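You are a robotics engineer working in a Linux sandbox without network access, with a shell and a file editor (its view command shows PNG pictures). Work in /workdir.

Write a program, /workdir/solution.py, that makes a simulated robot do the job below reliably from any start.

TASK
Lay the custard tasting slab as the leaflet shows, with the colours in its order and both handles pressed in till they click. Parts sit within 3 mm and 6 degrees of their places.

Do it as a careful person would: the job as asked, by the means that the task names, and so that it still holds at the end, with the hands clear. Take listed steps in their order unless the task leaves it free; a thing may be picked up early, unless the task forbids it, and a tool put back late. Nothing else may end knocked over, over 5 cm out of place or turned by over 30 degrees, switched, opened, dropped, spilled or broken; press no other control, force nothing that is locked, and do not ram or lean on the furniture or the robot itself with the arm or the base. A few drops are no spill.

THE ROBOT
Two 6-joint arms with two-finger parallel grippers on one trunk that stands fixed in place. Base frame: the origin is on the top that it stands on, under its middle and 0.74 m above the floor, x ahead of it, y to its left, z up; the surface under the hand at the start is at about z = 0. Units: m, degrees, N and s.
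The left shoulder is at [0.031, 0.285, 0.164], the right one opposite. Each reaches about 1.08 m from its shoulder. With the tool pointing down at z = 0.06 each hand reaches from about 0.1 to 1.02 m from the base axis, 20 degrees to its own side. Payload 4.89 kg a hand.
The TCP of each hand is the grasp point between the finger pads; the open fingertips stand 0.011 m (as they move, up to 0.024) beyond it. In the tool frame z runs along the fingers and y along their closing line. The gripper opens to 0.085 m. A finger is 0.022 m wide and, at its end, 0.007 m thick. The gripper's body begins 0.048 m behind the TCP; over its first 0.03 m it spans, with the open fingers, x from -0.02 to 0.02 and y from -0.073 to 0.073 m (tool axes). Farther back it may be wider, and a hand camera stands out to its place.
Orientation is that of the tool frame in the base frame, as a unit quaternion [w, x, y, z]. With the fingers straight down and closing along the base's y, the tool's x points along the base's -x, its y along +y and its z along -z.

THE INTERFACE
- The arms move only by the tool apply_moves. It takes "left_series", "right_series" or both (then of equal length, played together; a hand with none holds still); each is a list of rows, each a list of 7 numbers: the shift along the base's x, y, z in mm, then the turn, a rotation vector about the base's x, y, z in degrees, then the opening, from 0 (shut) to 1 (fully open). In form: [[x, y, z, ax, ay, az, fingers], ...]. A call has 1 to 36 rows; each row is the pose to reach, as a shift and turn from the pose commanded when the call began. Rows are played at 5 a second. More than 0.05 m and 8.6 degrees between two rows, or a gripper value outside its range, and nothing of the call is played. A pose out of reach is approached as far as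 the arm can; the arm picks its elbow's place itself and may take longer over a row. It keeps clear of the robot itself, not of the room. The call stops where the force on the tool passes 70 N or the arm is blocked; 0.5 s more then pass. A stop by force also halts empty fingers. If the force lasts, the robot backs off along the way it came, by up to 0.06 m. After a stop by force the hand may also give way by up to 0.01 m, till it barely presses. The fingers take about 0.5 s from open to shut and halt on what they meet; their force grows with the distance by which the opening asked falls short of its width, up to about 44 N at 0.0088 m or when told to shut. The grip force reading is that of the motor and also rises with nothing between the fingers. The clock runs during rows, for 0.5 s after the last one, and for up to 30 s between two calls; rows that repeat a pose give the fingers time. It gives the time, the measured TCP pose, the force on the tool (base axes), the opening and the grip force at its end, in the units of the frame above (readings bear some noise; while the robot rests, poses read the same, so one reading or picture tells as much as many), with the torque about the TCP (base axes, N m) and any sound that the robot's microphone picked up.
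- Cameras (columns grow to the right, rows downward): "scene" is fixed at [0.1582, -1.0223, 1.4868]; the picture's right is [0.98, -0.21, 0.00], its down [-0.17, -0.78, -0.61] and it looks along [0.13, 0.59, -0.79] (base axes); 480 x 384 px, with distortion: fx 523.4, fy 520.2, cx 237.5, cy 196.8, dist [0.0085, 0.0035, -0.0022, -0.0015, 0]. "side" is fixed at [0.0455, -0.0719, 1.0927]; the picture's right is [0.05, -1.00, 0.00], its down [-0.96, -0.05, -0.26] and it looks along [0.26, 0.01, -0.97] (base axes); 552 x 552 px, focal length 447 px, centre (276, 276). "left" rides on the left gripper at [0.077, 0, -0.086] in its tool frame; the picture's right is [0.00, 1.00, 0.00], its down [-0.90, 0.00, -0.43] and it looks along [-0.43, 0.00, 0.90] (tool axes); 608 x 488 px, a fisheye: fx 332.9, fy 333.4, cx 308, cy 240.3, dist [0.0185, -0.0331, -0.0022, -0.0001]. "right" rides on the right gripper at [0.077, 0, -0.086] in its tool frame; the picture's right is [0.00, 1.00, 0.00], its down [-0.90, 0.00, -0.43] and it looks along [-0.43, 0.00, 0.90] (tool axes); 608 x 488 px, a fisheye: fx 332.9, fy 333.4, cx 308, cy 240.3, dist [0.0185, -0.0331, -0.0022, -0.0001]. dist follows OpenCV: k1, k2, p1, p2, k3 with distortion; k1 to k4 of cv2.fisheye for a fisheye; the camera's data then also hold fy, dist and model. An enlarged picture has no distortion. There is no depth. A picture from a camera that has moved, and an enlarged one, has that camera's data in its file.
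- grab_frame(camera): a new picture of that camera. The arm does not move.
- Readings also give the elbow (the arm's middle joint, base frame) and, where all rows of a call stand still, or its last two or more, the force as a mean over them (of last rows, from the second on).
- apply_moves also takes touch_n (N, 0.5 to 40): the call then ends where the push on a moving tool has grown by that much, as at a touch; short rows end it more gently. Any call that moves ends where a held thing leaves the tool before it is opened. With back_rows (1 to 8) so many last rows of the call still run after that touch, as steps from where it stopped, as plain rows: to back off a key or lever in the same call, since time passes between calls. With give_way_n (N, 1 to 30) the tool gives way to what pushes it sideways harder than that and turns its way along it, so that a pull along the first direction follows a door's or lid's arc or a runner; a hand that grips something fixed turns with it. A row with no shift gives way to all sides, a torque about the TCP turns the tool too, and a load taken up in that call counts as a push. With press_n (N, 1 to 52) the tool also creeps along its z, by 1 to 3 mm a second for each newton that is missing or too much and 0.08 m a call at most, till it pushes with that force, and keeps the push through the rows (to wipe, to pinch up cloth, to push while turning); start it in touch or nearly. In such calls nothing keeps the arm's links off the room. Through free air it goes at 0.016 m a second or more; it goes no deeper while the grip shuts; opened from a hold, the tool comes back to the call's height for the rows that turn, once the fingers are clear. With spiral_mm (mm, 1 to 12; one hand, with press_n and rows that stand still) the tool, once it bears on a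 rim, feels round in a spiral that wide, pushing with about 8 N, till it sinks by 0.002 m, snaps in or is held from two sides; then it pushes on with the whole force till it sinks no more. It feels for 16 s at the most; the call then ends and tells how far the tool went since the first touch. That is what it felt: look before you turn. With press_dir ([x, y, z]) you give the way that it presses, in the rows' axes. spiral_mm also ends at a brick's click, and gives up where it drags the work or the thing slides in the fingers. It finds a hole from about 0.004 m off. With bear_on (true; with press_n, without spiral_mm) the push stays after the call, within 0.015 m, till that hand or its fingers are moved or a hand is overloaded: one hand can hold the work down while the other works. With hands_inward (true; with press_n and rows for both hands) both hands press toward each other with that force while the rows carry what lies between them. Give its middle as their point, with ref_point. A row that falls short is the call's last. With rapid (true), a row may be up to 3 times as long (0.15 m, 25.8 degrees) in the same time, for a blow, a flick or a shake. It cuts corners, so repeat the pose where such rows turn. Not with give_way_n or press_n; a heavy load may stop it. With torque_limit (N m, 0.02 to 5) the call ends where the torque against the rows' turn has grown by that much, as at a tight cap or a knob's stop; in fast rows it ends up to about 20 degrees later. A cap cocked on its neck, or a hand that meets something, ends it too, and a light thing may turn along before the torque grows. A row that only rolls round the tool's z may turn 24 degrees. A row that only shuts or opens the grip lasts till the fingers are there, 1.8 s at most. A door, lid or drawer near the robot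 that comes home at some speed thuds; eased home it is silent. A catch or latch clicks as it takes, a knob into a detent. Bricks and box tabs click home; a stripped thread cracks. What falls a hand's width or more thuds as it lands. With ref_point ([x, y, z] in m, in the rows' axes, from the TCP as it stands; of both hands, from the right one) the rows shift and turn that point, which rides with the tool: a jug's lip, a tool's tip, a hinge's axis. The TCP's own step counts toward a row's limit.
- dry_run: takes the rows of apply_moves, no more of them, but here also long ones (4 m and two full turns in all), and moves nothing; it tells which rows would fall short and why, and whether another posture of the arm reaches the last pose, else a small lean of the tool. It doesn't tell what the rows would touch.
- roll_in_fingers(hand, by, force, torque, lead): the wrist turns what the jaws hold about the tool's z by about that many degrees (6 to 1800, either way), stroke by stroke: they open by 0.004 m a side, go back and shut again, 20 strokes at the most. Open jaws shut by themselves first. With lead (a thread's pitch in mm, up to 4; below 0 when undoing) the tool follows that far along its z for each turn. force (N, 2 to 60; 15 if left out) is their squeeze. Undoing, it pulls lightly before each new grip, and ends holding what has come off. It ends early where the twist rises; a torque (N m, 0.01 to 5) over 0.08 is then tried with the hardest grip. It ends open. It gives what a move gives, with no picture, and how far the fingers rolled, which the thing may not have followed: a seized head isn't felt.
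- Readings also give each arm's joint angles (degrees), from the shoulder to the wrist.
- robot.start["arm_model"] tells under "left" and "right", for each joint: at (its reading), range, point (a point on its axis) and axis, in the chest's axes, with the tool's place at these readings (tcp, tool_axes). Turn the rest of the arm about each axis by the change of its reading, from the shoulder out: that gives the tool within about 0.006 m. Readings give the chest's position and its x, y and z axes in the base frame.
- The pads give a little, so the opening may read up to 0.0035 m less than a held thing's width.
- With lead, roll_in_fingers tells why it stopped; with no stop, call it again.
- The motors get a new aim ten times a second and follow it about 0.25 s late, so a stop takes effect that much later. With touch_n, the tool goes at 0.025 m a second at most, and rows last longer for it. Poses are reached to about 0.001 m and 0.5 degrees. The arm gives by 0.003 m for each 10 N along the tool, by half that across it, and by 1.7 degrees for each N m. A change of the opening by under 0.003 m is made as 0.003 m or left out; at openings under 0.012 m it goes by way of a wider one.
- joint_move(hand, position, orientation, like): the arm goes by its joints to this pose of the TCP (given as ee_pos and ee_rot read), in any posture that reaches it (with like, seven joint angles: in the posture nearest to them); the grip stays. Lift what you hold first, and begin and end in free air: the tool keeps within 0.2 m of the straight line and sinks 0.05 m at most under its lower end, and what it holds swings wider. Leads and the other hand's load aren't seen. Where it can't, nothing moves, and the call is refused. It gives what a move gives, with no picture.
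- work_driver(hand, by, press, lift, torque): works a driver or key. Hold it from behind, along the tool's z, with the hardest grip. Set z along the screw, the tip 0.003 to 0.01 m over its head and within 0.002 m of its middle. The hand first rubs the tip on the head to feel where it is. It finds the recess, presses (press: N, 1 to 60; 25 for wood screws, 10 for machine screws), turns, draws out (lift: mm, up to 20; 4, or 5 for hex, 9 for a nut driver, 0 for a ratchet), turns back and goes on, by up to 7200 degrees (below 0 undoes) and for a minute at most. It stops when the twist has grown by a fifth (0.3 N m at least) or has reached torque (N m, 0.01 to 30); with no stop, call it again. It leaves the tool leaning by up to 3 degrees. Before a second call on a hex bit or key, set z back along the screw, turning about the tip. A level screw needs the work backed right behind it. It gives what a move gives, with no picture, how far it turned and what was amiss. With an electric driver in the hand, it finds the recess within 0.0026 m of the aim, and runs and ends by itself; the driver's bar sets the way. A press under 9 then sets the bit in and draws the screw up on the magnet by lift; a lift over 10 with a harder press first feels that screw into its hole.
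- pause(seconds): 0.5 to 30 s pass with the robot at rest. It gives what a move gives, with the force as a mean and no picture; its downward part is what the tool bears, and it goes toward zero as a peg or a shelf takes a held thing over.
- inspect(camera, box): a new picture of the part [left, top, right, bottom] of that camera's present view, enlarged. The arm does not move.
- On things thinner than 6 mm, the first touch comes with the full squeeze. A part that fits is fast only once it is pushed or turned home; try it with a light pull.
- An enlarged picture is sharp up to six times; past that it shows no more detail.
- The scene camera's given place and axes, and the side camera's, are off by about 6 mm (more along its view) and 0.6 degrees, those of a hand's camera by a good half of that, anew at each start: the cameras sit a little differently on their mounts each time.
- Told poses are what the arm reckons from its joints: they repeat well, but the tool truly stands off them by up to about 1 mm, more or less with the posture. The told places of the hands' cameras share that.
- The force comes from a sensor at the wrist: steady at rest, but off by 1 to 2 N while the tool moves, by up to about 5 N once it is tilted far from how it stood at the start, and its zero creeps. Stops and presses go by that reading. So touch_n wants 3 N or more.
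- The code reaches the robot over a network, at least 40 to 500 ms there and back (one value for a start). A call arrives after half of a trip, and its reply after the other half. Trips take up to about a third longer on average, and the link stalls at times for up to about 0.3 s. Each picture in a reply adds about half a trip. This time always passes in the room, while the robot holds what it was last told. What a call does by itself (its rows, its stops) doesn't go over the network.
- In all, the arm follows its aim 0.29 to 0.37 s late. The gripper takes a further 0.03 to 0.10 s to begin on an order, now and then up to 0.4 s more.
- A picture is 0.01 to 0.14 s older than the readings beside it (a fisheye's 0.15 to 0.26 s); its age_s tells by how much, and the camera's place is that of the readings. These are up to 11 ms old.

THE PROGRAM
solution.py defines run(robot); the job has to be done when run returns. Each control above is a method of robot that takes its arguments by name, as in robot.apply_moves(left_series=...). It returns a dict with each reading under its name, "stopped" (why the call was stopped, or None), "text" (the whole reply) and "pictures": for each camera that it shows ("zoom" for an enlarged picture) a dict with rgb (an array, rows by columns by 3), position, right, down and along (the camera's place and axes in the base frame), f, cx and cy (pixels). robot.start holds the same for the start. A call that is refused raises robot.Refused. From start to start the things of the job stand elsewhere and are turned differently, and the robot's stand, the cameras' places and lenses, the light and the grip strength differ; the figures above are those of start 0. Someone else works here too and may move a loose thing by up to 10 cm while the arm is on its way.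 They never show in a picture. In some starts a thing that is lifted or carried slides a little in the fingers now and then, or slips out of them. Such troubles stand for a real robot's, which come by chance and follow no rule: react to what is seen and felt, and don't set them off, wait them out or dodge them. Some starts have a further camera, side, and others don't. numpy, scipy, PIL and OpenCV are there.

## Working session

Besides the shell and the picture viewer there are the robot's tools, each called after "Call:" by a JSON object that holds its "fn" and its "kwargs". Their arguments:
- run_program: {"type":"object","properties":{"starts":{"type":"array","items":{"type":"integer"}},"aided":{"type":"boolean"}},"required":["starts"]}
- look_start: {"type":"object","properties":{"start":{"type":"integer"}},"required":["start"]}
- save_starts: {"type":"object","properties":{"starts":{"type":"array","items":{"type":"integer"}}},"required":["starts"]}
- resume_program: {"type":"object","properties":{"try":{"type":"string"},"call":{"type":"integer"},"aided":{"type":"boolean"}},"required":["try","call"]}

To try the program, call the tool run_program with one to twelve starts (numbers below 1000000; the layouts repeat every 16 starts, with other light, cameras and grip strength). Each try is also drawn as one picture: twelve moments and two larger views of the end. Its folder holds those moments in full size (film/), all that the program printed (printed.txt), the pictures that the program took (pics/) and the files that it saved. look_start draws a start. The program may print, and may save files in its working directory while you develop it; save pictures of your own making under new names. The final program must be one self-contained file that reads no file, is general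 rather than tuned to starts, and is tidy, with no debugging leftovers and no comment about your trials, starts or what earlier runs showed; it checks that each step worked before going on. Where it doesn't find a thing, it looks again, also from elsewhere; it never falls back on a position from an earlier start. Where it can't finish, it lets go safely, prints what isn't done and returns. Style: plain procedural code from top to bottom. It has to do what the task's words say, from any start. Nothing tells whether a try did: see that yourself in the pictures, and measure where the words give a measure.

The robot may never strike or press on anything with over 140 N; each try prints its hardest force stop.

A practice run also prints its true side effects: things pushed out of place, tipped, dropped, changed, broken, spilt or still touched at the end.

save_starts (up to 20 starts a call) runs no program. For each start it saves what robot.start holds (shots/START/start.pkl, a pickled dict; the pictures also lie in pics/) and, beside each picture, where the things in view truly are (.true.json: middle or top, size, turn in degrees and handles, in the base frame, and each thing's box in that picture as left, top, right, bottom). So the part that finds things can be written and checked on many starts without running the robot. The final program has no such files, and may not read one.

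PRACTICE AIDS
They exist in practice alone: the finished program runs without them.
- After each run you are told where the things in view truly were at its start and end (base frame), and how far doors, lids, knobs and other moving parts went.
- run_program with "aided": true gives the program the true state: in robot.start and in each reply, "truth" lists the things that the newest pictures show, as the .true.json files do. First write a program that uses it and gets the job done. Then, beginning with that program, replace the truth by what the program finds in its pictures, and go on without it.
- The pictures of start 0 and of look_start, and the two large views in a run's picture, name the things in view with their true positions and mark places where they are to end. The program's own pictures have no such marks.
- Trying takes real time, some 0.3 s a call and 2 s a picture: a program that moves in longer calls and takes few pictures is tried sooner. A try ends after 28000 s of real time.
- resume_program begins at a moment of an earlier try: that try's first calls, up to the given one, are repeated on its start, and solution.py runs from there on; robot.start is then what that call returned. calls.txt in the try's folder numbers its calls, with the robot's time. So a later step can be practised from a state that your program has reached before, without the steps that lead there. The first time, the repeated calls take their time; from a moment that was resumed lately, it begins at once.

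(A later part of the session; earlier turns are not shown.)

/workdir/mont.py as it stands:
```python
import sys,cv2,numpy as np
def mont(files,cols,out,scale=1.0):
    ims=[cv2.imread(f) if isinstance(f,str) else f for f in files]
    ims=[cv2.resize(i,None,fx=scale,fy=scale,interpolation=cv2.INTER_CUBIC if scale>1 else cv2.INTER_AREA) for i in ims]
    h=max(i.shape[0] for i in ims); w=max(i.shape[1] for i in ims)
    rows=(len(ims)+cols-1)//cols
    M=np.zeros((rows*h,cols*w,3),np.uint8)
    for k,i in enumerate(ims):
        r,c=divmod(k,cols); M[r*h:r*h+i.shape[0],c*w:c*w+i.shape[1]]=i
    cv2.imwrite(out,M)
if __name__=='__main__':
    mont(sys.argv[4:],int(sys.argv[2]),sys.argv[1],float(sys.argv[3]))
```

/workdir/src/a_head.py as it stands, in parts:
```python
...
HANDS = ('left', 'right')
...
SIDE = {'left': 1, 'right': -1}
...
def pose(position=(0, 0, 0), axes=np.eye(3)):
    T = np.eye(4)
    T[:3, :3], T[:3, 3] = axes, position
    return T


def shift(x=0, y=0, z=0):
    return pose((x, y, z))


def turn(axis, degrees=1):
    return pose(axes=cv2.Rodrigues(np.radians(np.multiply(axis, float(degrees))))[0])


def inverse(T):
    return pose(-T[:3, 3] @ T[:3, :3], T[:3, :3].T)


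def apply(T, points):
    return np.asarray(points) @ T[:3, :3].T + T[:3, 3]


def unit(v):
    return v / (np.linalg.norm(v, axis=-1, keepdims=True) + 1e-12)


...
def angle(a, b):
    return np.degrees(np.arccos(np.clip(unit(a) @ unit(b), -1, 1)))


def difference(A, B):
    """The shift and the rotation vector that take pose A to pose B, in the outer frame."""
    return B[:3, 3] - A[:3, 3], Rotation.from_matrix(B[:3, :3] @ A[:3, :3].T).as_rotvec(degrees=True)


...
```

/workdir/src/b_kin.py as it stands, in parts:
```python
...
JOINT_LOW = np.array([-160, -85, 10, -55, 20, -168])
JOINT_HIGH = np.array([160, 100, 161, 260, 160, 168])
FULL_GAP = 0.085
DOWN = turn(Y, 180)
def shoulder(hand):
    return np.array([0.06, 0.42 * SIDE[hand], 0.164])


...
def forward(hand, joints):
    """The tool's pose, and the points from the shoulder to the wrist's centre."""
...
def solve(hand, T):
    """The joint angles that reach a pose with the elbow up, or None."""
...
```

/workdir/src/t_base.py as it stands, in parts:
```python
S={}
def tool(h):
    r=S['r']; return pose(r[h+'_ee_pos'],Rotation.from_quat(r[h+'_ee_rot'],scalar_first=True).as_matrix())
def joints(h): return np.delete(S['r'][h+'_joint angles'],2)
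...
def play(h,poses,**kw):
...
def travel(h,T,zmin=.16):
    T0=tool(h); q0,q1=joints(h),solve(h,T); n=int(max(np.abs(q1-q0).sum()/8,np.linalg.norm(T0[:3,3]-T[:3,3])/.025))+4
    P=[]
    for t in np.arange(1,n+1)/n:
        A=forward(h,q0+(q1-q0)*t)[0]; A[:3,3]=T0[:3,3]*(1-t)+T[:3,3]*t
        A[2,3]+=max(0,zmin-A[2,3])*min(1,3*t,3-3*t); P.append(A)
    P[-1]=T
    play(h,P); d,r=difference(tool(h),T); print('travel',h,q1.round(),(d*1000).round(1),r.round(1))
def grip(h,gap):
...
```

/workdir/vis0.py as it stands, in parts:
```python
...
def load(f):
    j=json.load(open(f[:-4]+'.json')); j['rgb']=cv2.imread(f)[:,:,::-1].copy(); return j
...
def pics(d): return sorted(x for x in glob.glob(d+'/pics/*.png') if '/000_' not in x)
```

Call:
{"fn": "run_program", "kwargs": {"starts": [16], "aided": true}}

```text
start 16: the program ran to its end; ended at 162 s after 125 calls; force stops 0; side effects: none; picture: runs/009_start16/film.png
truly, at the start (base frame, m): marble slab middle [0.334, 0.055, 0.011], turned -91.0 degrees; yellow custard pot middle [0.253, 0.384, 0.027], turned -90.0 degrees; yellow flavour tag middle [0.289, -0.184, 0.027], turned -92.0 degrees; brown custard pot middle [0.38, 0.389, 0.027], turned -30.0 degrees; brown flavour tag middle [0.229, -0.181, 0.027], turned -92.0 degrees; pink custard pot middle [0.253, 0.472, 0.027], turned -90.0 degrees; pink flavour tag middle [0.286, -0.249, 0.027], turned -92.0 degrees; green custard pot middle [0.34, 0.472, 0.027], turned -90.0 degrees; green flavour tag middle [0.226, -0.246, 0.027], turned -92.0 degrees; glass lid middle [0.416, 0.472, 0.024], turned -90.0 degrees; glass lid middle [0.52, 0.464, 0.024], turned 21.0 degrees; glass lid middle [0.381, 0.296, 0.024], turned 97.0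 degrees; glass lid middle [0.526, 0.368, 0.024], turned -172.0 degrees; tasting spoon middle [0.447, -0.201, 0.024], turned -92.0 degrees; tasting spoon middle [0.445, -0.254, 0.024], turned -92.0 degrees; tasting spoon middle [0.443, -0.307, 0.024], turned -92.0 degrees
truly, at the end (base frame, m): marble slab middle [0.334, 0.055, 0.011], turned -91.0 degrees; yellow custard pot middle [0.253, 0.384, 0.027], turned -90.0 degrees; yellow flavour tag middle [0.288, -0.185, 0.027], turned -92.0 degrees; brown custard pot middle [0.38, 0.389, 0.027], turned -30.0 degrees; brown flavour tag middle [0.228, -0.182, 0.027], turned -92.0 degrees; pink custard pot middle [0.253, 0.472, 0.027], turned -90.0 degrees; pink flavour tag middle [0.286, -0.25, 0.027], turned -92.0 degrees; green custard pot middle [0.34, 0.472, 0.027], turned -90.0 degrees; green flavour tag middle [0.226, -0.247, 0.027], turned -92.0 degrees; glass lid middle [0.416, 0.472, 0.024], turned -90.0 degrees; glass lid middle [0.52, 0.464, 0.024], turned 21.0 degrees; glass lid middle [0.381, 0.296, 0.024], turned 97.0 degrees; glass lid middle [0.526, 0.368, 0.024], turned -172.0 degrees; tasting spoon middle [0.447, -0.201, 0.023], turned -93.0 degrees; tasting spoon middle [0.445, -0.254, 0.023], turned -93.0 degrees; tasting spoon middle [0.393, 0.112, 0.061], turned -111.0 degrees
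, 0.3, -2.8] [-0.07, 0.06, -0.03] 0.0088 [ 330.8 -107.3   55.9]
stopped stopped in row 4 (right hand): the force on the tool changed by as much as was asked; the commanded pose now lies on the row's line, as far along as the tool got
press 20 83.5 [0.3347, -0.1075, 0.0704] [-0.6, -0.2, 0.9] [-0.06, 0.06, 0.0] 0.0088 [ 330.8 -107.3   55.9]
rest 84.9 [0.3347, -0.1075, 0.0704] [0.2, -0.1, -0.1] [-0.04, 0.14, -0.03] 0.0088 [ 330.8 -107.3   55.9]
grip right 0.03 0.0296 0.0 [-0.2, -0.3, 0.0] 86.3
travel right [ -3.  -9. 135. 126.  90.  -1.] [-0.5  0.2  0.4] [-0.  -0.2  0.1]
at 101.8 [0.4179, -0.3066, 0.0404] [-0.4, 0.4, 0.7] [-0.06, -0.04, 0.02] 0.0248 [ 442.8 -307.4   24.3]
grip right 0 0.0084 35.5 [-0.2, 0.3, 1.0] 103.2
lifted 104.8 [0.4172, -0.3065, 0.1] [-0.2, 0.0, -0.5] [0.02, -0.03, -0.01] 0.0084 [ 442.2 -307.4   84. ]
[ 24.43998685 -12.60611971 155.40709912 165.27781093  49.92823735
 -57.27089456] [ 28.00709418 -12.56660873 152.09312447 164.6803683   51.36938331
  36.94958156]
travel right [ 24. -13. 155. 165.  50. -57.] [0.1 0.2 0.2] [-0.2  0.2 -0.3]
travel left [ 13. -41. 149. 120.  46.  18.] [ 0.9 -0.4  0.2] [-0.2  0.2 -0.2]
at 123.3 [0.2209, 0.0123, 0.1526] [-0.9, 1.9, 0.1] [-0.17, -0.04, 0.11] 0.0283 [220.7   0.3 140.6]
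giver 123.3 [0.22, -0.0294, 0.1336] [2.4, 0.9, 0.7] [-0.2, 0.29, 0.27] 0.0084 [219.8  -0.4 140. ]
grip left 0 0.0084 35.6 [-1.8, 3.6, -0.5] 126.0
giver 126.0 [0.2202, -0.0297, 0.1336] [2.6, -1.8, 0.7] [-0.1, 0.3, 0.22] 0.0084 [220.   -0.7 140. ]
grip right 0.025 0.0248 0.0 [2.2, 1.1, 0.8] 127.4
taker 127.4 [0.2214, 0.0112, 0.1528] [-1.4, 1.6, 0.1] [-0.15, -0.09, 0.14] 0.0084 [221.2  -0.8 140.8]
travel right [-20. -22. 129. 107.  90. -20.] [-0.4 -0.4 -0.1] [-0.2 -0.1  0.1]
travel left [ 26.  -0. 122. 121.  90. -65.] [ 0.5 -0.5  0.3] [-0.  -0.3  0.1]
above 146.2 [0.3924, 0.1121, 0.0969] [-0.2, -0.1, 0.1] [0.0, -0.02, 0.01] 0.0084 [392.5 112.   79.9]
stopped stopped in row 9 (left hand): the force on the tool changed by as much as was asked; the commanded pose now lies on the row's line, as far along as the tool got
touch 149.0 [0.3929, 0.1117, 0.0778] [0.6, -0.6, 1.0] [0.07, -0.02, 0.01] 0.0084 [393.  111.7  60.8]
rest 150.4 [0.3929, 0.1117, 0.0778] [0.2, -0.1, 0.4] [-0.01, -0.02, 0.01] 0.0084 [392.9 111.7  60.8]
grip left 0.024 0.0239 0.1 [0.7, -0.4, 0.2] 151.9
open 151.9 [0.3931, 0.1117, 0.0778] [0.7, -0.4, 0.2] [0.05, 0.08, 0.01] 0.0239 [393.1 111.8  60.8]
travel left [ 47. -14. 143. 142. 104.  45.] [ 0.4 -0.1 -0.2] [-0.2  0.1  0.2]
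```

```bash
cd /workdir && grep "^RR" runs/009_start16/printed.txt | cut -c4-150 | awk 'NR<=44'; grep -v "^RR" runs/009_start16/printed.txt | grep -v "^stopped" | head -22; python -c "
from vis0 import *
from mont import mont
F=pics('runs/009_start16'); print(len(F))
mont([F[i] for i in (1,2,3,4,7,8,9,10,11,12,13,14,15)],5,'v/a.png',0.5)"
```

```text
0.137 [ -34. -105.  166.   68.  113.  -35.] [-0.057  0.038  0.082] [0.1   0.095 0.095] )
0.138 [-70. -96. 165.  92.  99. -72.] [-0.019  0.054  0.097] [0.138 0.013 0.137] )
0.142 [-111.  -83.  152.   64.   76. -112.] [0.019 0.05  0.191] [ 0.108 -0.091  0.18 ] )
0.143 [-57. -78. 147.  63.  78. -57.] [-0.027  0.042  0.227] [0.139 0.032 0.217] row 5: the arm would meet the robot's body; short by 0.04 m and 3.
0.145 [-101.  -82.  156.   73.   89. -101.] [0.008 0.043 0.164] [ 0.121 -0.081  0.162] )
0.146 [ -8. -80. 154.  74.  90.  -8.] [-0.043  0.006  0.181] [0.075 0.125 0.182] )
0.152 [-31. -73. 149.  78.  92. -31.] [-0.024  0.014  0.222] [0.13  0.079 0.226] row 5: the arm would meet the robot's body; short by 0.028 m and 0
0.155 [-94. -73. 152.  77.  95. -94.] [0.002 0.023 0.199] [ 0.128 -0.087  0.197] )
0.158 [ -6. -71. 150.  79.  80.  -6.] [-0.016  0.002  0.212] [0.097 0.125 0.211] )
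0.160 [-24. -70. 155. 103. 104. -26.] [-0.008  0.003  0.178] [0.133 0.088 0.209] row 5: the arm would meet the robot's body; short by 0.007 m and 1
0.160 [-117.  -71.  161.   78.   75. -119.] [0.004 0.008 0.136] [ 0.078 -0.14   0.114] )
0.163 [-69. -68. 160. 109. 107. -72.] [-0.001  0.002  0.144] [ 0.159 -0.039  0.174] row 5: the arm would meet the robot's body; short by 0.056 m an
0.166 [-62. -67. 151.  90.  84. -62.] [-0.001  0.002  0.207] [ 0.164 -0.023  0.218] )
0.167 [-18. -67. 156.  90.  96. -19.] [ 0.    -0.     0.173] [0.137 0.095 0.174] )
0.168 [-32. -65. 163. 110.  90. -32.] [ 0.002 -0.001  0.123] [0.157 0.059 0.142] row 5: the arm would meet the robot's body; short by 0.036 m and 2
0.172 [-82. -62. 152.  66.  80. -84.] [ 0.002 -0.015  0.198] [ 0.148 -0.086  0.158] )
0.172 [-22. -64. 152.  96.  99. -22.] [ 0.008 -0.003  0.198] [0.15  0.085 0.211] row 5: the arm would meet the robot's body; short by 0.008 m and 0
0.172 [  0. -64. 159.  93.  97.   0.] [0.008 0.    0.153] [0.108 0.135 0.15 ] )
0.178 [-67. -59. 159. 118.  86. -66.] [ 0.008 -0.02   0.151] [ 0.169 -0.055  0.182] row 5: the arm would meet the robot's body; short by 0.008 m an
0.180 [-84. -60. 147.  75.  91. -84.] [ 0.002 -0.022  0.235] [ 0.145 -0.106  0.216] )
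0.188 [ 19. -56. 157. 107. 111.  18.] [0.03  0.01  0.162] [0.082 0.169 0.172] )
0.188 [-90. -53. 156.  75.  98. -88.] [ 0.    -0.043  0.17 ] [ 0.134 -0.131  0.123] )
0.190 [  5. -57. 151. 103.  82.   6.] [0.035 0.003 0.201] [0.122 0.145 0.215] row 5: the arm would meet the robot's body; short by 0.004 m and 0.0 
0.190 [ 19. -57. 151.  93.  92.  19.] [0.033 0.011 0.203] [0.084 0.17  0.202] )
0.192 [ -6. -50. 160.  94.  91.  -5.] [ 0.041 -0.004  0.137] [0.149 0.12  0.109] )
0.193 [-70. -53. 149.  69.  72. -74.] [ 0.017 -0.047  0.215] [ 0.173 -0.085  0.169] row 5: the arm would meet the robot's body; short by 0.033 m an
0.196 [-55. -46. 163. 122.  86. -54.] [ 0.025 -0.035  0.116] [ 0.192 -0.039  0.124] row 5: the arm would meet the robot's body; short by 0.028 m an
0.197 [  0. -42. 164. 136.  84.   1.] [0.048 0.    0.107] [0.144 0.135 0.131] row 5: the arm would meet the robot's body; short by 0.044 m and 3.0 
0.199 [-32. -52. 156. 102.  87. -32.] [ 0.04  -0.025  0.167] [0.195 0.037 0.163] row 5: the arm would meet the robot's body; short by 0.022 m and 1
0.200 [-27. -51. 155.  97.  65. -29.] [ 0.044 -0.023  0.175] [0.194 0.051 0.163] row 5: the arm would meet the robot's body; short by 0.027 m and 3
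0.202 [-51. -43. 162. 115. 121. -50.] [ 0.033 -0.041  0.119] [ 0.199 -0.035  0.111] row 5: the arm would meet the robot's body; short by 0.025 m an
0.206 [-54. -46. 158. 114. 110. -54.] [ 0.033 -0.046  0.146] [ 0.2   -0.048  0.15 ] ok
0.207 [-50. -44. 159. 105.  87. -51.] [ 0.038 -0.046  0.138] [ 0.204 -0.036  0.12 ] row 5: the arm would meet the robot's body; short by 0.008 m an
0.208 [  8. -43. 160. 110.  78.   7.] [0.059 0.008 0.132] [0.138 0.155 0.121] )
0.213 [-55. -39. 160. 117.  97. -55.] [ 0.038 -0.054  0.126] [ 0.205 -0.06   0.12 ] row 5: the arm would meet the robot's body; short by 0.014 m an
0.214 [ -3. -46. 154. 108.  90.  -3.] [ 0.067 -0.003  0.173] [0.173 0.126 0.173] row 5: the arm would meet the robot's body; short by 0.015 m and 0
0.214 [-24. -49. 147.  97.  92. -24.] [ 0.062 -0.028  0.222] [0.208 0.054 0.219] ok
0.216 [-77. -47. 147.  82.  89. -77.] [ 0.017 -0.072  0.221] [ 0.169 -0.135  0.19 ] )
0.216 [-67. -43. 157. 114.  89. -67.] [ 0.027 -0.064  0.151] [ 0.189 -0.105  0.15 ] ok
0.217 [-25. -45. 148.  79.  80. -27.] [ 0.072 -0.033  0.21 ] [0.211 0.05  0.17 ] row 5: the arm would meet the robot's body; short by 0.029 m and 3
0.218 [-19. -29. 164. 128.  63. -20.] [ 0.069 -0.023  0.097] [0.206 0.072 0.086] row 5: the arm would meet the robot's body; short by 0.034 m and 4
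0.218 [-31. -37. 159. 138. 110. -34.] [ 0.065 -0.039  0.129] [0.216 0.025 0.156] row 5: the arm would meet the robot's body; short by 0.003 m and 0
0.224 [ 41. -34. 158. 143. 111.  38.] [0.064 0.056 0.132] [0.046 0.219 0.166] ok
0.227 [-73. -35. 158. 110.  76. -75.] [ 0.025 -0.081  0.135] [ 0.181 -0.136  0.113] ok
travel left [-11. -21. 129. 108.  90. -11.] [-0.2  0.2  0. ] [-0.1 -0.  -0. ]
travel right [-20. -22. 129. 107.  90. -20.] [0.2 0.8 0.3] [ 0.1  0.2 -0.1]
[ -7.09785333 -23.12018572 148.12253898 110.05902813  91.31779755
 175.07498249]
travel right [ -7. -27. 139.  97.  91. 175.] [-0.6 -0.1 -0.3] [-0.2 -0.1  0.1]
at 51.6 [0.2625, -0.3162, 0.0705] [-0.1, 0.4, -0.1] [-0.04, -0.03, 0.01] 0.03 [ 258.6 -316.1   56. ]
grip right 0 0.0092 35.5 [0.2, 1.0, -0.2] 53.0
lifted 54.6 [0.2627, -0.3159, 0.1309] [-0.1, 0.0, -1.4] [0.02, -0.01, -0.02] 0.0092 [ 258.8 -315.8  116.4]
travel right [  26.    2.  122.  111.   83. -154.] [-0.3  0.3  0.6] [ 0.1 -0.1 -0.1]
above 72.0 [0.335, -0.1072, 0.091] [-0.2, 0.0, -1.1] [0.0, -0.04, 0.0] 0.0088 [ 331.1 -107.2   76.5]
touch 74.2 [0.3348, -0.1068, 0.0799] [-0.4, 0.1, -1.2] [-0.01, -0.06, -0.02] 0.0088 [ 330.9 -106.8   65.4]
press 6 76.8 [0.3345, -0.1074, 0.0716] [-0.2, -0.1, 0.5] [-0.02, -0.04, -0.01] 0.0088 [ 330.7 -107.2   57.1]
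press 8 78.3 [0.3346, -0.1075, 0.0716] [-0.3, -0.2, 0.9] [0.0, -0.06, -0.01] 0.0088 [ 330.8 -107.3   57.1]
press 10 79.9 [0.3347, -0.1075, 0.0716] [-0.2, -0.3, 1.1] [-0.01, -0.02, -0.02] 0.0088 [ 330.9 -107.3   57.1]
   | heard: snap
press 15 81.6 [0.3347, -0.1075, 0.0704] [0.0, 0.3, -2.8] [-0.07, 0.06, -0.03] 0.0088 [ 330.8 -107.3   55.9]
press 20 83.5 [0.3347, -0.1075, 0.0704] [-0.6, -0.2, 0.9] [-0.06, 0.06, 0.0] 0.0088 [ 330.8 -107.3   55.9]
rest 84.9 [0.3347, -0.1075, 0.0704] [0.2, -0.1, -0.1] [-0.04, 0.14, -0.03] 0.0088 [ 330.8 -107.3   55.9]
grip right 0.03 0.0296 0.0 [-0.2, -0.3, 0.0] 86.3
travel right [ -3.  -9. 135. 126.  90.  -1.] [-0.5  0.2  0.4] [-0.  -0.2  0.1]
at 101.8 [0.4179, -0.3066, 0.0404] [-0.4, 0.4, 0.7] [-0.06, -0.04, 0.02] 0.0248 [ 442.8 -307.4   24.3]
grip right 0 0.0084 35.5 [-0.2, 0.3, 1.0] 103.2
16
```

View /workdir/v/a.png

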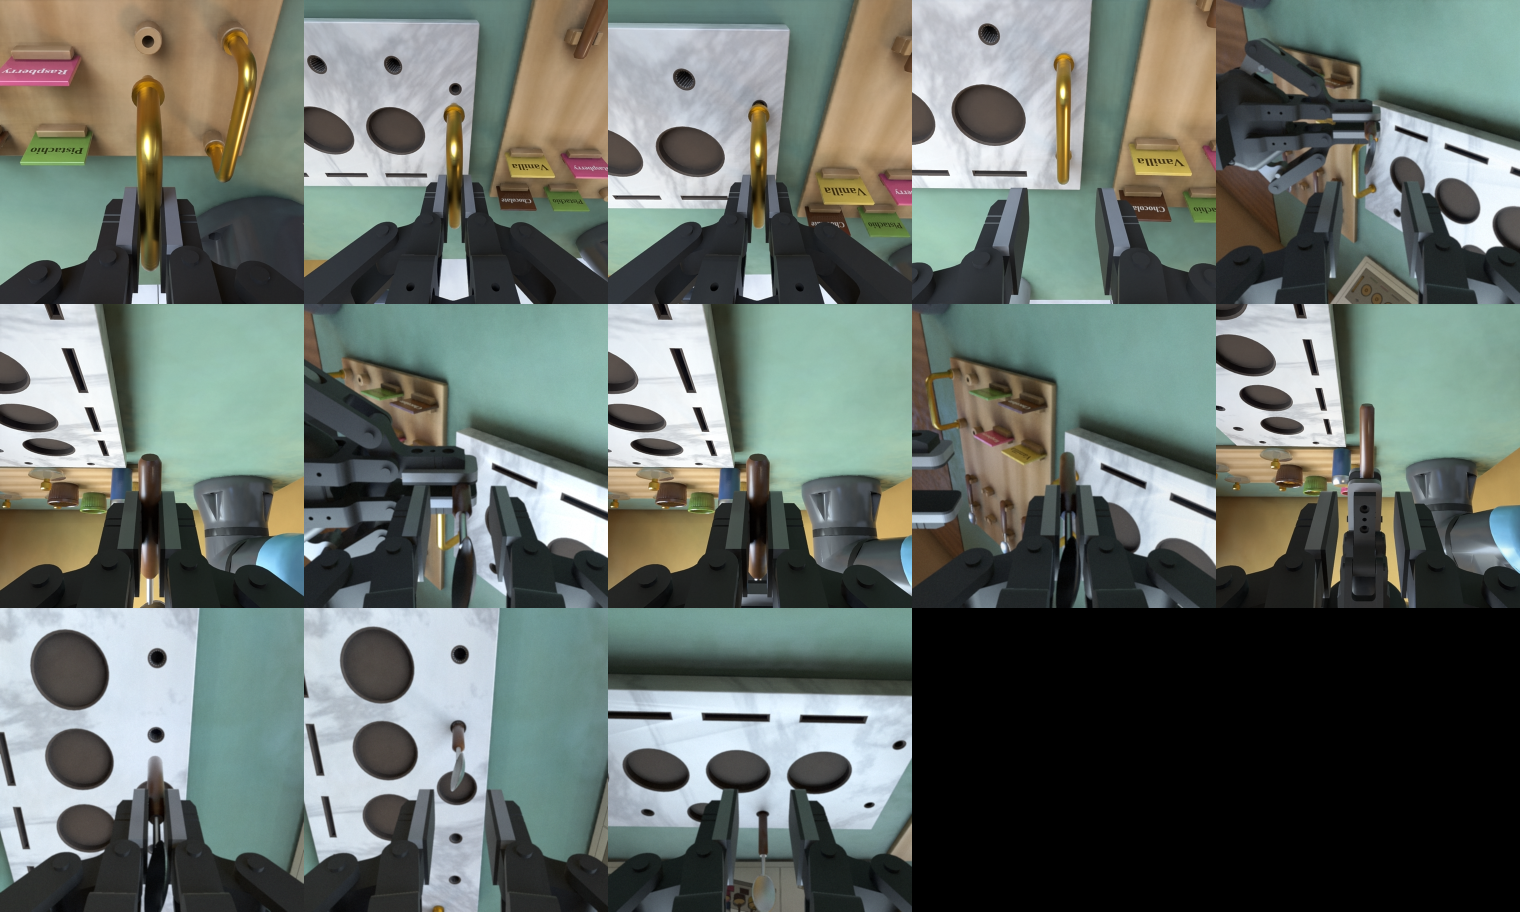

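```bash
cd /workdir && grep "^RR" runs/009_start16/printed.txt | cut -c4-150 | awk 'NR>44' | grep -v "ok$"; grep "^RR" runs/009_start16/printed.txt | tail -1;  python -c "
from vis0 import *
from mont import mont
F=pics('runs/009_start16'); print(len(F))
mont([cv2.imread(F[i])[300:608,204:404] for i in (9,11,13)]+[cv2.imread(F[14])[150:458,204:404],cv2.imread(F[15])[300:608,204:404]],5,'v/a.png',1.6)"
```

```text
0.231 [-86. -41. 150.  91.  80. -87.] [ 0.007 -0.093  0.194] [ 0.148 -0.178  0.162] row 5: the arm would meet the robot's body; short by 0.045 m an
0.241 [ -1. -36. 149.  88. 106.   3.] [ 0.109 -0.002  0.191] [0.202 0.131 0.149] row 5: the arm would meet the robot's body; short by 0.011 m and 1
0.250 [-55. -28. 154. 104.  98. -53.] [ 0.068 -0.097  0.144] [ 0.23  -0.096  0.106] row 5: the arm would meet the robot's body; short by 0.005 m an
0.262 [ 12. -28. 149.  94.  88.  12.] [0.133 0.029 0.173] [0.191 0.179 0.127] row 5: the arm would meet the robot's body; short by 0.02 m and 2.0 d
RR 0.306 [-42. -14. 148. 115.  96. -41.] [ 0.134 -0.12   0.141] [ 0.294 -0.084  0.109] ok
16
```

View /workdir/v/a.png

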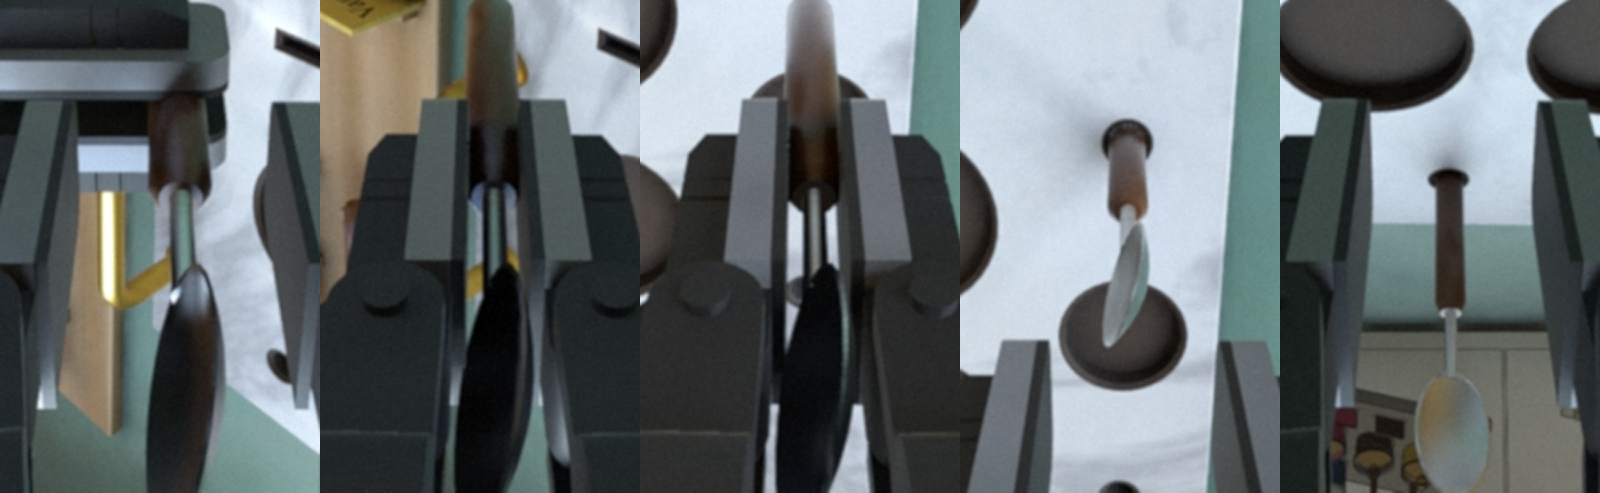

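```bash
cd /workdir
python - <<'EOF'
import json,glob,numpy as np
for k in range(16):
    T={}
    for f in glob.glob(f'/workdir/shots/{k}/pics/*.true.json'):
        for t in json.load(open(f))['things']: T.setdefault(t['name'],set()).add(tuple(t['centre'][:2]))
    tags=np.array([list(v)[0] for n,v in T.items() if 'tag' in n]); sp=np.array(list(T.get('tasting spoon',[(0,0)])))
    pl=np.array([p for n,v in T.items() if 'pot' in n or 'lid' in n for p in v])
    print(k,list(T['marble slab'])[0],tags.mean(0).round(2),sp.mean(0).round(2),pl.min(0),pl.max(0))
EOF
cat > src/t_data.py <<'EOF'
import pickle
CAMERA=pose((0.077,0,-0.086),np.array([[0,1,0],[-.9024,0,-.4308],[-.4308,0,.9024]]).T)
def aim(h,target,dist,tilt,az):
    best=None
    for spin in range(0,360,30):
        C=pose(target)@turn(Z,az)@turn(Y,tilt)@shift(z=dist)@turn(Z,spin)@turn(X,180)@turn(X,-10)
        T=C@inverse(CAMERA); q=solve(h,T)
        if q is None or (q<JOINT_LOW).any() or (q>JOINT_HIGH).any(): continue
        W=forward(h,q)[1][-1]-shoulder(h)
        c=np.abs(q-joints(h)).max()+2*angle(T[:3,2],-Z)+3000*max(0,.27-np.hypot(*W[:2]))
        if best is None or c<best[0]: best=c,T
    return best[1]
def look(h,target,rad):
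    P=S['robot'].start['pictures'][h]; q=apply(inverse(tool(h)@CAMERA),target); r=np.hypot(*q[:2]); t=np.arctan2(r,q[2])
    c=np.array([P['cx'],P['cy']])+P['f']*t*q[:2]/(r+1e-9); half=P['f']*np.arctan(rad/np.linalg.norm(q))
    b=np.clip([c[0]-half,c[1]-half,c[0]+half,c[1]+half],0,[608,488,608,488]).astype(int)
    p=S['robot'].inspect(camera=h,box=[int(x) for x in b])['pictures']['zoom']
    p=dict(p); p['hand']=h; p['tools']={k:tool(k) for k in HANDS}; p['gaps']={k:S['r'][k+'_grip_width'] for k in HANDS}; p['box']=b; return p
def run(robot):
    S.update(robot=robot,r=robot.start,left=FULL_GAP,right=FULL_GAP); out=[]
    def see(h,tag,target,dist,tilt,az,rad):
        travel(h,aim(h,np.array(target),dist,tilt,az),0); p=look(h,np.array(target),rad); p['tag']=tag; p['rgb']=cv2.imencode('.png',p['rgb'])[1]; out.append(p)
    travel('left',shift(.38,.5,.3)@DOWN)
    for h,c in (('right',(.34,-.31,.02)),('left',(.38,.40,.02))):
        for tilt,az in ((0,0),(28,0),(28,120*SIDE[h]),(28,240*SIDE[h])): see(h,'slab',(.37,.03,.02),.36,tilt,az,.22)
        if h=='left':
            see(h,'leaflet',(.6,.03,.12),.38,50,180,.28)
        see(h,'wide',c,.45,0,0,.32)
        for az in (0,-100*SIDE[h],100*SIDE[h]): see(h,'board',c,.40,24,az,.22)
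        if h=='right': travel(h,shift(.38,-.5,.3)@DOWN)
    res=[]
    if abs(robot.start['left_ee_pos'][0]-.6155)<.002 or True:
        travel('right',shift(.4,-.4,.15)@DOWN)
        rg=np.random.default_rng(int(robot.start['left_ee_pos'][0]*1e4))
        for k in range(25):
            while True:
                T=pose(rg.uniform([.12,-.55,.02],[.3,-.2,.12]))@turn(unit(np.r_[rg.normal(size=2),0]),rg.uniform(0,35))@turn(Z,rg.uniform(-170,170))@DOWN
                q=solve('right',T)
                if q is not None and 140<q[2]<163 and abs(q[5])<160 and q[1]>-70 and abs(q[0])<80: break
            T0=tool('right'); q0=joints('right'); rows=[]
            for f in (.25,.5,.75,1):
                d,r=difference(T0,forward('right',q0+(q-q0)*f)[0]); rows.append([*map(float,d*1000),*map(float,r),.3])
            try: res.append((q,robot.dry_run(right_series=rows)['text']))
            except robot.Refused as e: pass
    pickle.dump(dict(views=out,probes=res),open('data.pkl','wb'))
EOF
sed -e "s/; print('travel'.*$//" src/t_base.py > /tmp/tb.py; cat src/a_head.py src/b_kin.py /tmp/tb.py src/t_data.py > solution.py
```

```text
0 (0.334, 0.055) [ 0.26 -0.22] [ 0.44 -0.25] [0.253 0.296] [0.526 0.472]
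1 (0.361, 0.062) [ 0.26 -0.2 ] [ 0.45 -0.23] [0.253 0.338] [0.534 0.472]
2 (0.37, 0.055) [ 0.26 -0.2 ] [ 0.45 -0.23] [0.253 0.303] [0.518 0.5  ]
3 (0.403, 0.058) [ 0.26 -0.2 ] [ 0.45 -0.23] [0.253 0.298] [0.507 0.505]
4 (0.325, 0.076) [ 0.21 -0.23] [ 0.4  -0.26] [0.203 0.369] [0.488 0.482]
5 (0.387, 0.058) [ 0.25 -0.21] [ 0.44 -0.24] [0.253 0.293] [0.496 0.472]
6 (0.403, 0.012) [ 0.24 -0.32] [ 0.43 -0.31] [0.253 0.316] [0.541 0.449]
7 (0.391, 0.068) [ 0.26 -0.2 ] [ 0.45 -0.23] [0.253 0.303] [0.527 0.525]
8 (0.408, -0.038) [ 0.26 -0.3 ] [ 0.45 -0.33] [0.253 0.257] [0.542 0.372]
9 (0.388, 0.062) [ 0.25 -0.25] [ 0.44 -0.26] [0.272 0.311] [0.537 0.503]
10 (0.363, -0.027) [ 0.26 -0.32] [ 0.45 -0.35] [0.253 0.205] [0.522 0.428]
11 (0.42, 0.012) [ 0.25 -0.26] [ 0.44 -0.29] [0.253 0.244] [0.537 0.422]
12 (0.396, 0.066) [ 0.26 -0.2 ] [ 0.45 -0.23] [0.253 0.303] [0.511 0.473]
13 (0.378, 0.02) [ 0.25 -0.25] [ 0.44 -0.27] [0.242 0.18 ] [0.496 0.447]
14 (0.392, 0.06) [ 0.25 -0.25] [ 0.44 -0.26] [0.253 0.301] [0.496 0.472]
15 (0.334, 0.073) [ 0.26 -0.2 ] [ 0.45 -0.23] [0.253 0.309] [0.523 0.482]
```

Call:
{"fn": "run_program", "kwargs": {"starts": [17], "aided": true}}

```text
start 17: the program ran to its end; ended at 111 s after 62 calls; force stops 0; side effects: none; picture: runs/010_start17/film.png
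truly, at the start (base frame, m): marble slab middle [0.361, 0.062, 0.011], turned -89.0 degrees; yellow custard pot middle [0.253, 0.384, 0.027], turned -90.0 degrees; yellow flavour tag middle [0.293, -0.17, 0.027], turned -90.0 degrees; brown custard pot middle [0.34, 0.384, 0.027], turned -90.0 degrees; brown flavour tag middle [0.233, -0.17, 0.027], turned -90.0 degrees; pink custard pot middle [0.253, 0.472, 0.027], turned -90.0 degrees; pink flavour tag middle [0.293, -0.235, 0.027], turned -90.0 degrees; green custard pot middle [0.34, 0.472, 0.027], turned -90.0 degrees; green flavour tag middle [0.233, -0.235, 0.027], turned -90.0 degrees; glass lid middle [0.416, 0.472, 0.024], turned -90.0 degrees; glass lid middle [0.496, 0.472, 0.024], turned -90.0 degrees; glass lid middle [0.416, 0.384, 0.024], turned -90.0 degrees; glass lid middle [0.534, 0.338, 0.023], turned -101.0 degrees; tasting spoon middle [0.452, -0.18, 0.024], turned -90.0 degrees; tasting spoon middle [0.452, -0.233, 0.024], turned -90.0 degrees; tasting spoon middle [0.452, -0.286, 0.024], turned -90.0 degrees
truly, at the end (base frame, m): marble slab middle [0.361, 0.062, 0.011], turned -89.0 degrees; yellow custard pot middle [0.253, 0.384, 0.027], turned -90.0 degrees; yellow flavour tag middle [0.293, -0.17, 0.027], turned -90.0 degrees; brown custard pot middle [0.34, 0.384, 0.027], turned -90.0 degrees; brown flavour tag middle [0.233, -0.17, 0.027], turned -90.0 degrees; pink custard pot middle [0.253, 0.472, 0.027], turned -90.0 degrees; pink flavour tag middle [0.293, -0.235, 0.027], turned -90.0 degrees; green custard pot middle [0.34, 0.472, 0.027], turned -90.0 degrees; green flavour tag middle [0.233, -0.235, 0.027], turned -90.0 degrees; glass lid middle [0.416, 0.472, 0.024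], turned -90.0 degrees; glass lid middle [0.496, 0.472, 0.024], turned -90.0 degrees; glass lid middle [0.416, 0.384, 0.024], turned -90.0 degrees; glass lid middle [0.534, 0.338, 0.023], turned -101.0 degrees; tasting spoon middle [0.452, -0.18, 0.024], turned -90.0 degrees; tasting spoon middle [0.452, -0.233, 0.024], turned -90.0 degrees; tasting spoon middle [0.452, -0.286, 0.024], turned -90.0 degrees
```

```bash
cd /workdir && ls runs/010_start17; cat runs/010_start17/printed.txt | head; python -c "
import pickle,cv2,glob
from mont import mont
d=pickle.load(open(glob.glob('runs/010_start17/**/data.pkl',recursive=True)[0],'rb'))
V=d['views']; print([(v['box'].tolist(),round(v['f']),v.get('age_s')) for v in V][:9], V[0].keys())
mont([cv2.imdecode(v['rgb'],1)[:,:,::-1] for v in V],6,'v/a.png',0.42)
for q,t in d['probes'][:6]: print(q.round(),t[:250])"
```

```text
calls.txt
data.pkl
film
film.png
pics
printed.txt
solution.py
[([125, 0, 490, 365], 387, 0.245), ([124, 0, 489, 364], 387, 0.235), ([126, 0, 492, 365], 386, 0.217), ([124, 0, 489, 365], 387, 0.239), ([103, 0, 514, 387], 326, 0.221), ([139, 14, 474, 349], 450, 0.223), ([141, 15, 475, 349], 452, 0.232), ([140, 15, 475, 350], 450, 0.249), ([125, 0, 490, 364], 387, 0.179)] dict_keys(['position', 'right', 'down', 'along', 'f', 'cx', 'cy', 'age_s', 'rgb', 'hand', 'tools', 'gaps', 'box', 'tag'])
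[-70. -41. 149.  92.  89.  54.] right hand would fall short: row 4 (row 4: the arm would meet the robot's body; short by 0.008 m and 7.0 degrees; no clear posture reaches the last pose from here; it does with the tool turned by [8.0, 12.0, 3.0] degrees about the base axes)
[-35. -33. 147. 110.  99. -41.] every row is in reach
[-50. -28. 151.  96.  72.  19.] every row is in reach
[  14.  -10.  144.  122.   84. -134.] every row is in reach
[-15. -36. 157. 116.  85.  28.] every row is in reach
[  -3.  -32.  152.  111.  105. -121.] every row is in reach
```

View /workdir/v/a.png

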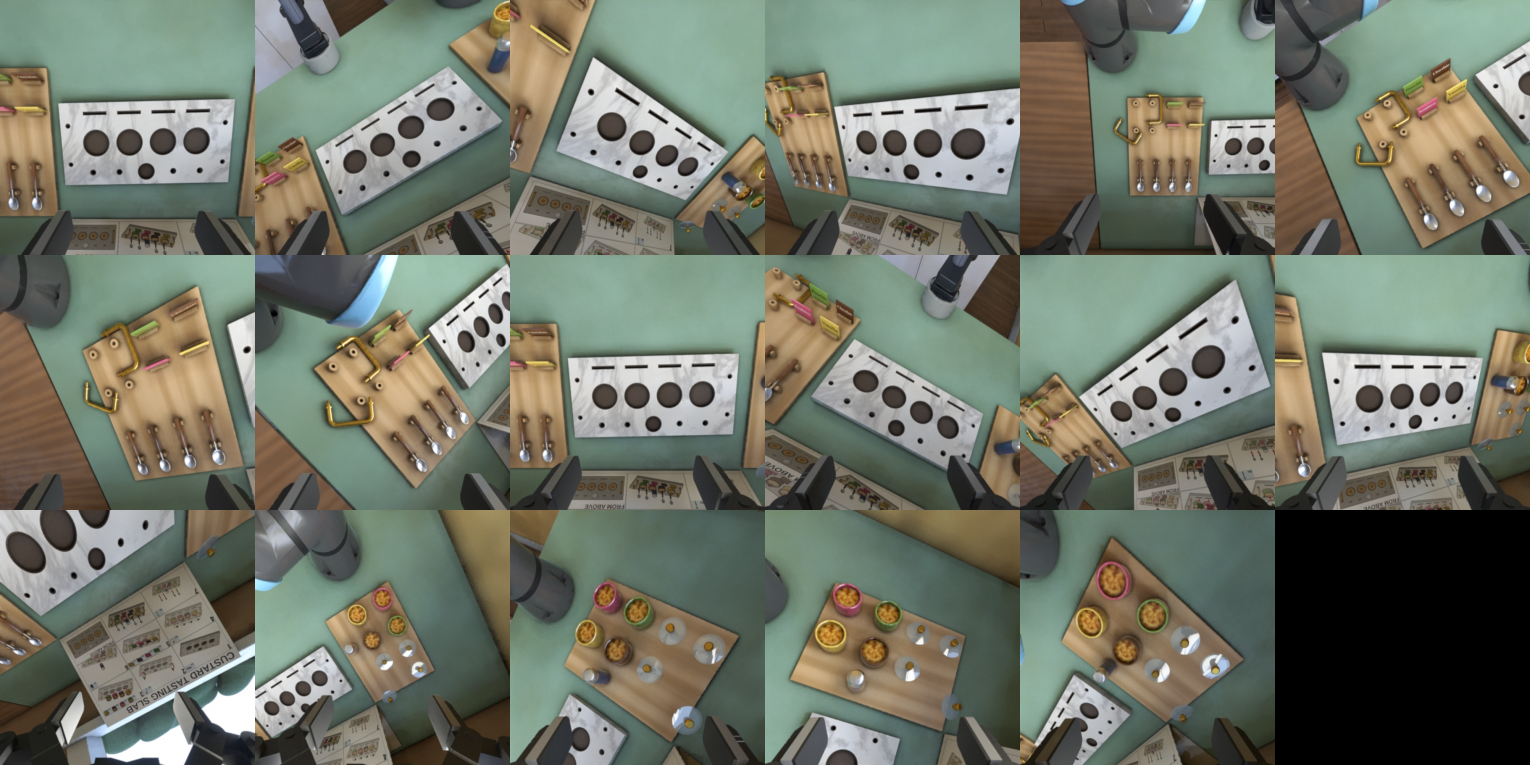

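```bash
cd /workdir && python - <<'EOF'
s=open('src/t_data.py').read()
s=s.replace("def aim(h,target,dist,tilt,az):","def aim(h,target,dist,tilt,az,head=None):")
s=s.replace("c=np.abs(q-joints(h)).max()+","c=(np.abs(q-joints(h)).max() if head is None else 2*angle(T[:3,1],turn(Z,head)[:3,1]))+")
s=s.replace("def see(h,tag,target,dist,tilt,az,rad):","def see(h,tag,target,dist,tilt,az,rad,head=None):").replace("dist,tilt,az),0)","dist,tilt,az,head),0)")
s=s.replace("for tilt,az in ((0,0),(28,0),(28,120*SIDE[h]),(28,240*SIDE[h])): see(h,'slab',(.37,.03,.02),.36,tilt,az,.22)",
"see(h,'slab',(.37,.03,.02),.42,0,0,.24,0)\n        for tilt,az,hd in ((25,90*SIDE[h],90),(30,180,0),(20,-60*SIDE[h],-90)): see(h,'slab',(.37,.03,.02),.30,tilt,az,.17,hd)")
s=s.replace("(.6,.03,.12),.38,50,180,.28)","(.6,.03,.12),.38,45,180,.22,0)").replace("c,.45,0,0,.32)","c,.42,0,0,.26,0)").replace("c,.40,24,az,.22)","c,.36,24,az,.18)").replace("(0,-100*SIDE[h],100*SIDE[h])","(0,-120*SIDE[h],100*SIDE[h])")
s=s.replace("p['gaps']=","p['joints']={k:joints(k) for k in HANDS}; p['gaps']=").replace("range(25)","range(16)")
open('src/t_data.py','w').write(s)
b=open('src/t_base.py').read().replace("for t in np.arange(1,n+1)/n:","for t in (1-np.cos(np.arange(1,n+1)/n*np.pi))/2:").replace("/.025))+4","/.025)*1.3)+4").replace("play(h,P);","play(h,P+[T,T]);")
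open('src/t_base.py','w').write(b)
EOF
sed -e "s/; print('travel'.*$//" src/t_base.py > /tmp/tb.py; cat src/a_head.py src/b_kin.py /tmp/tb.py src/t_data.py > solution.py
```

```text
(no output)
```

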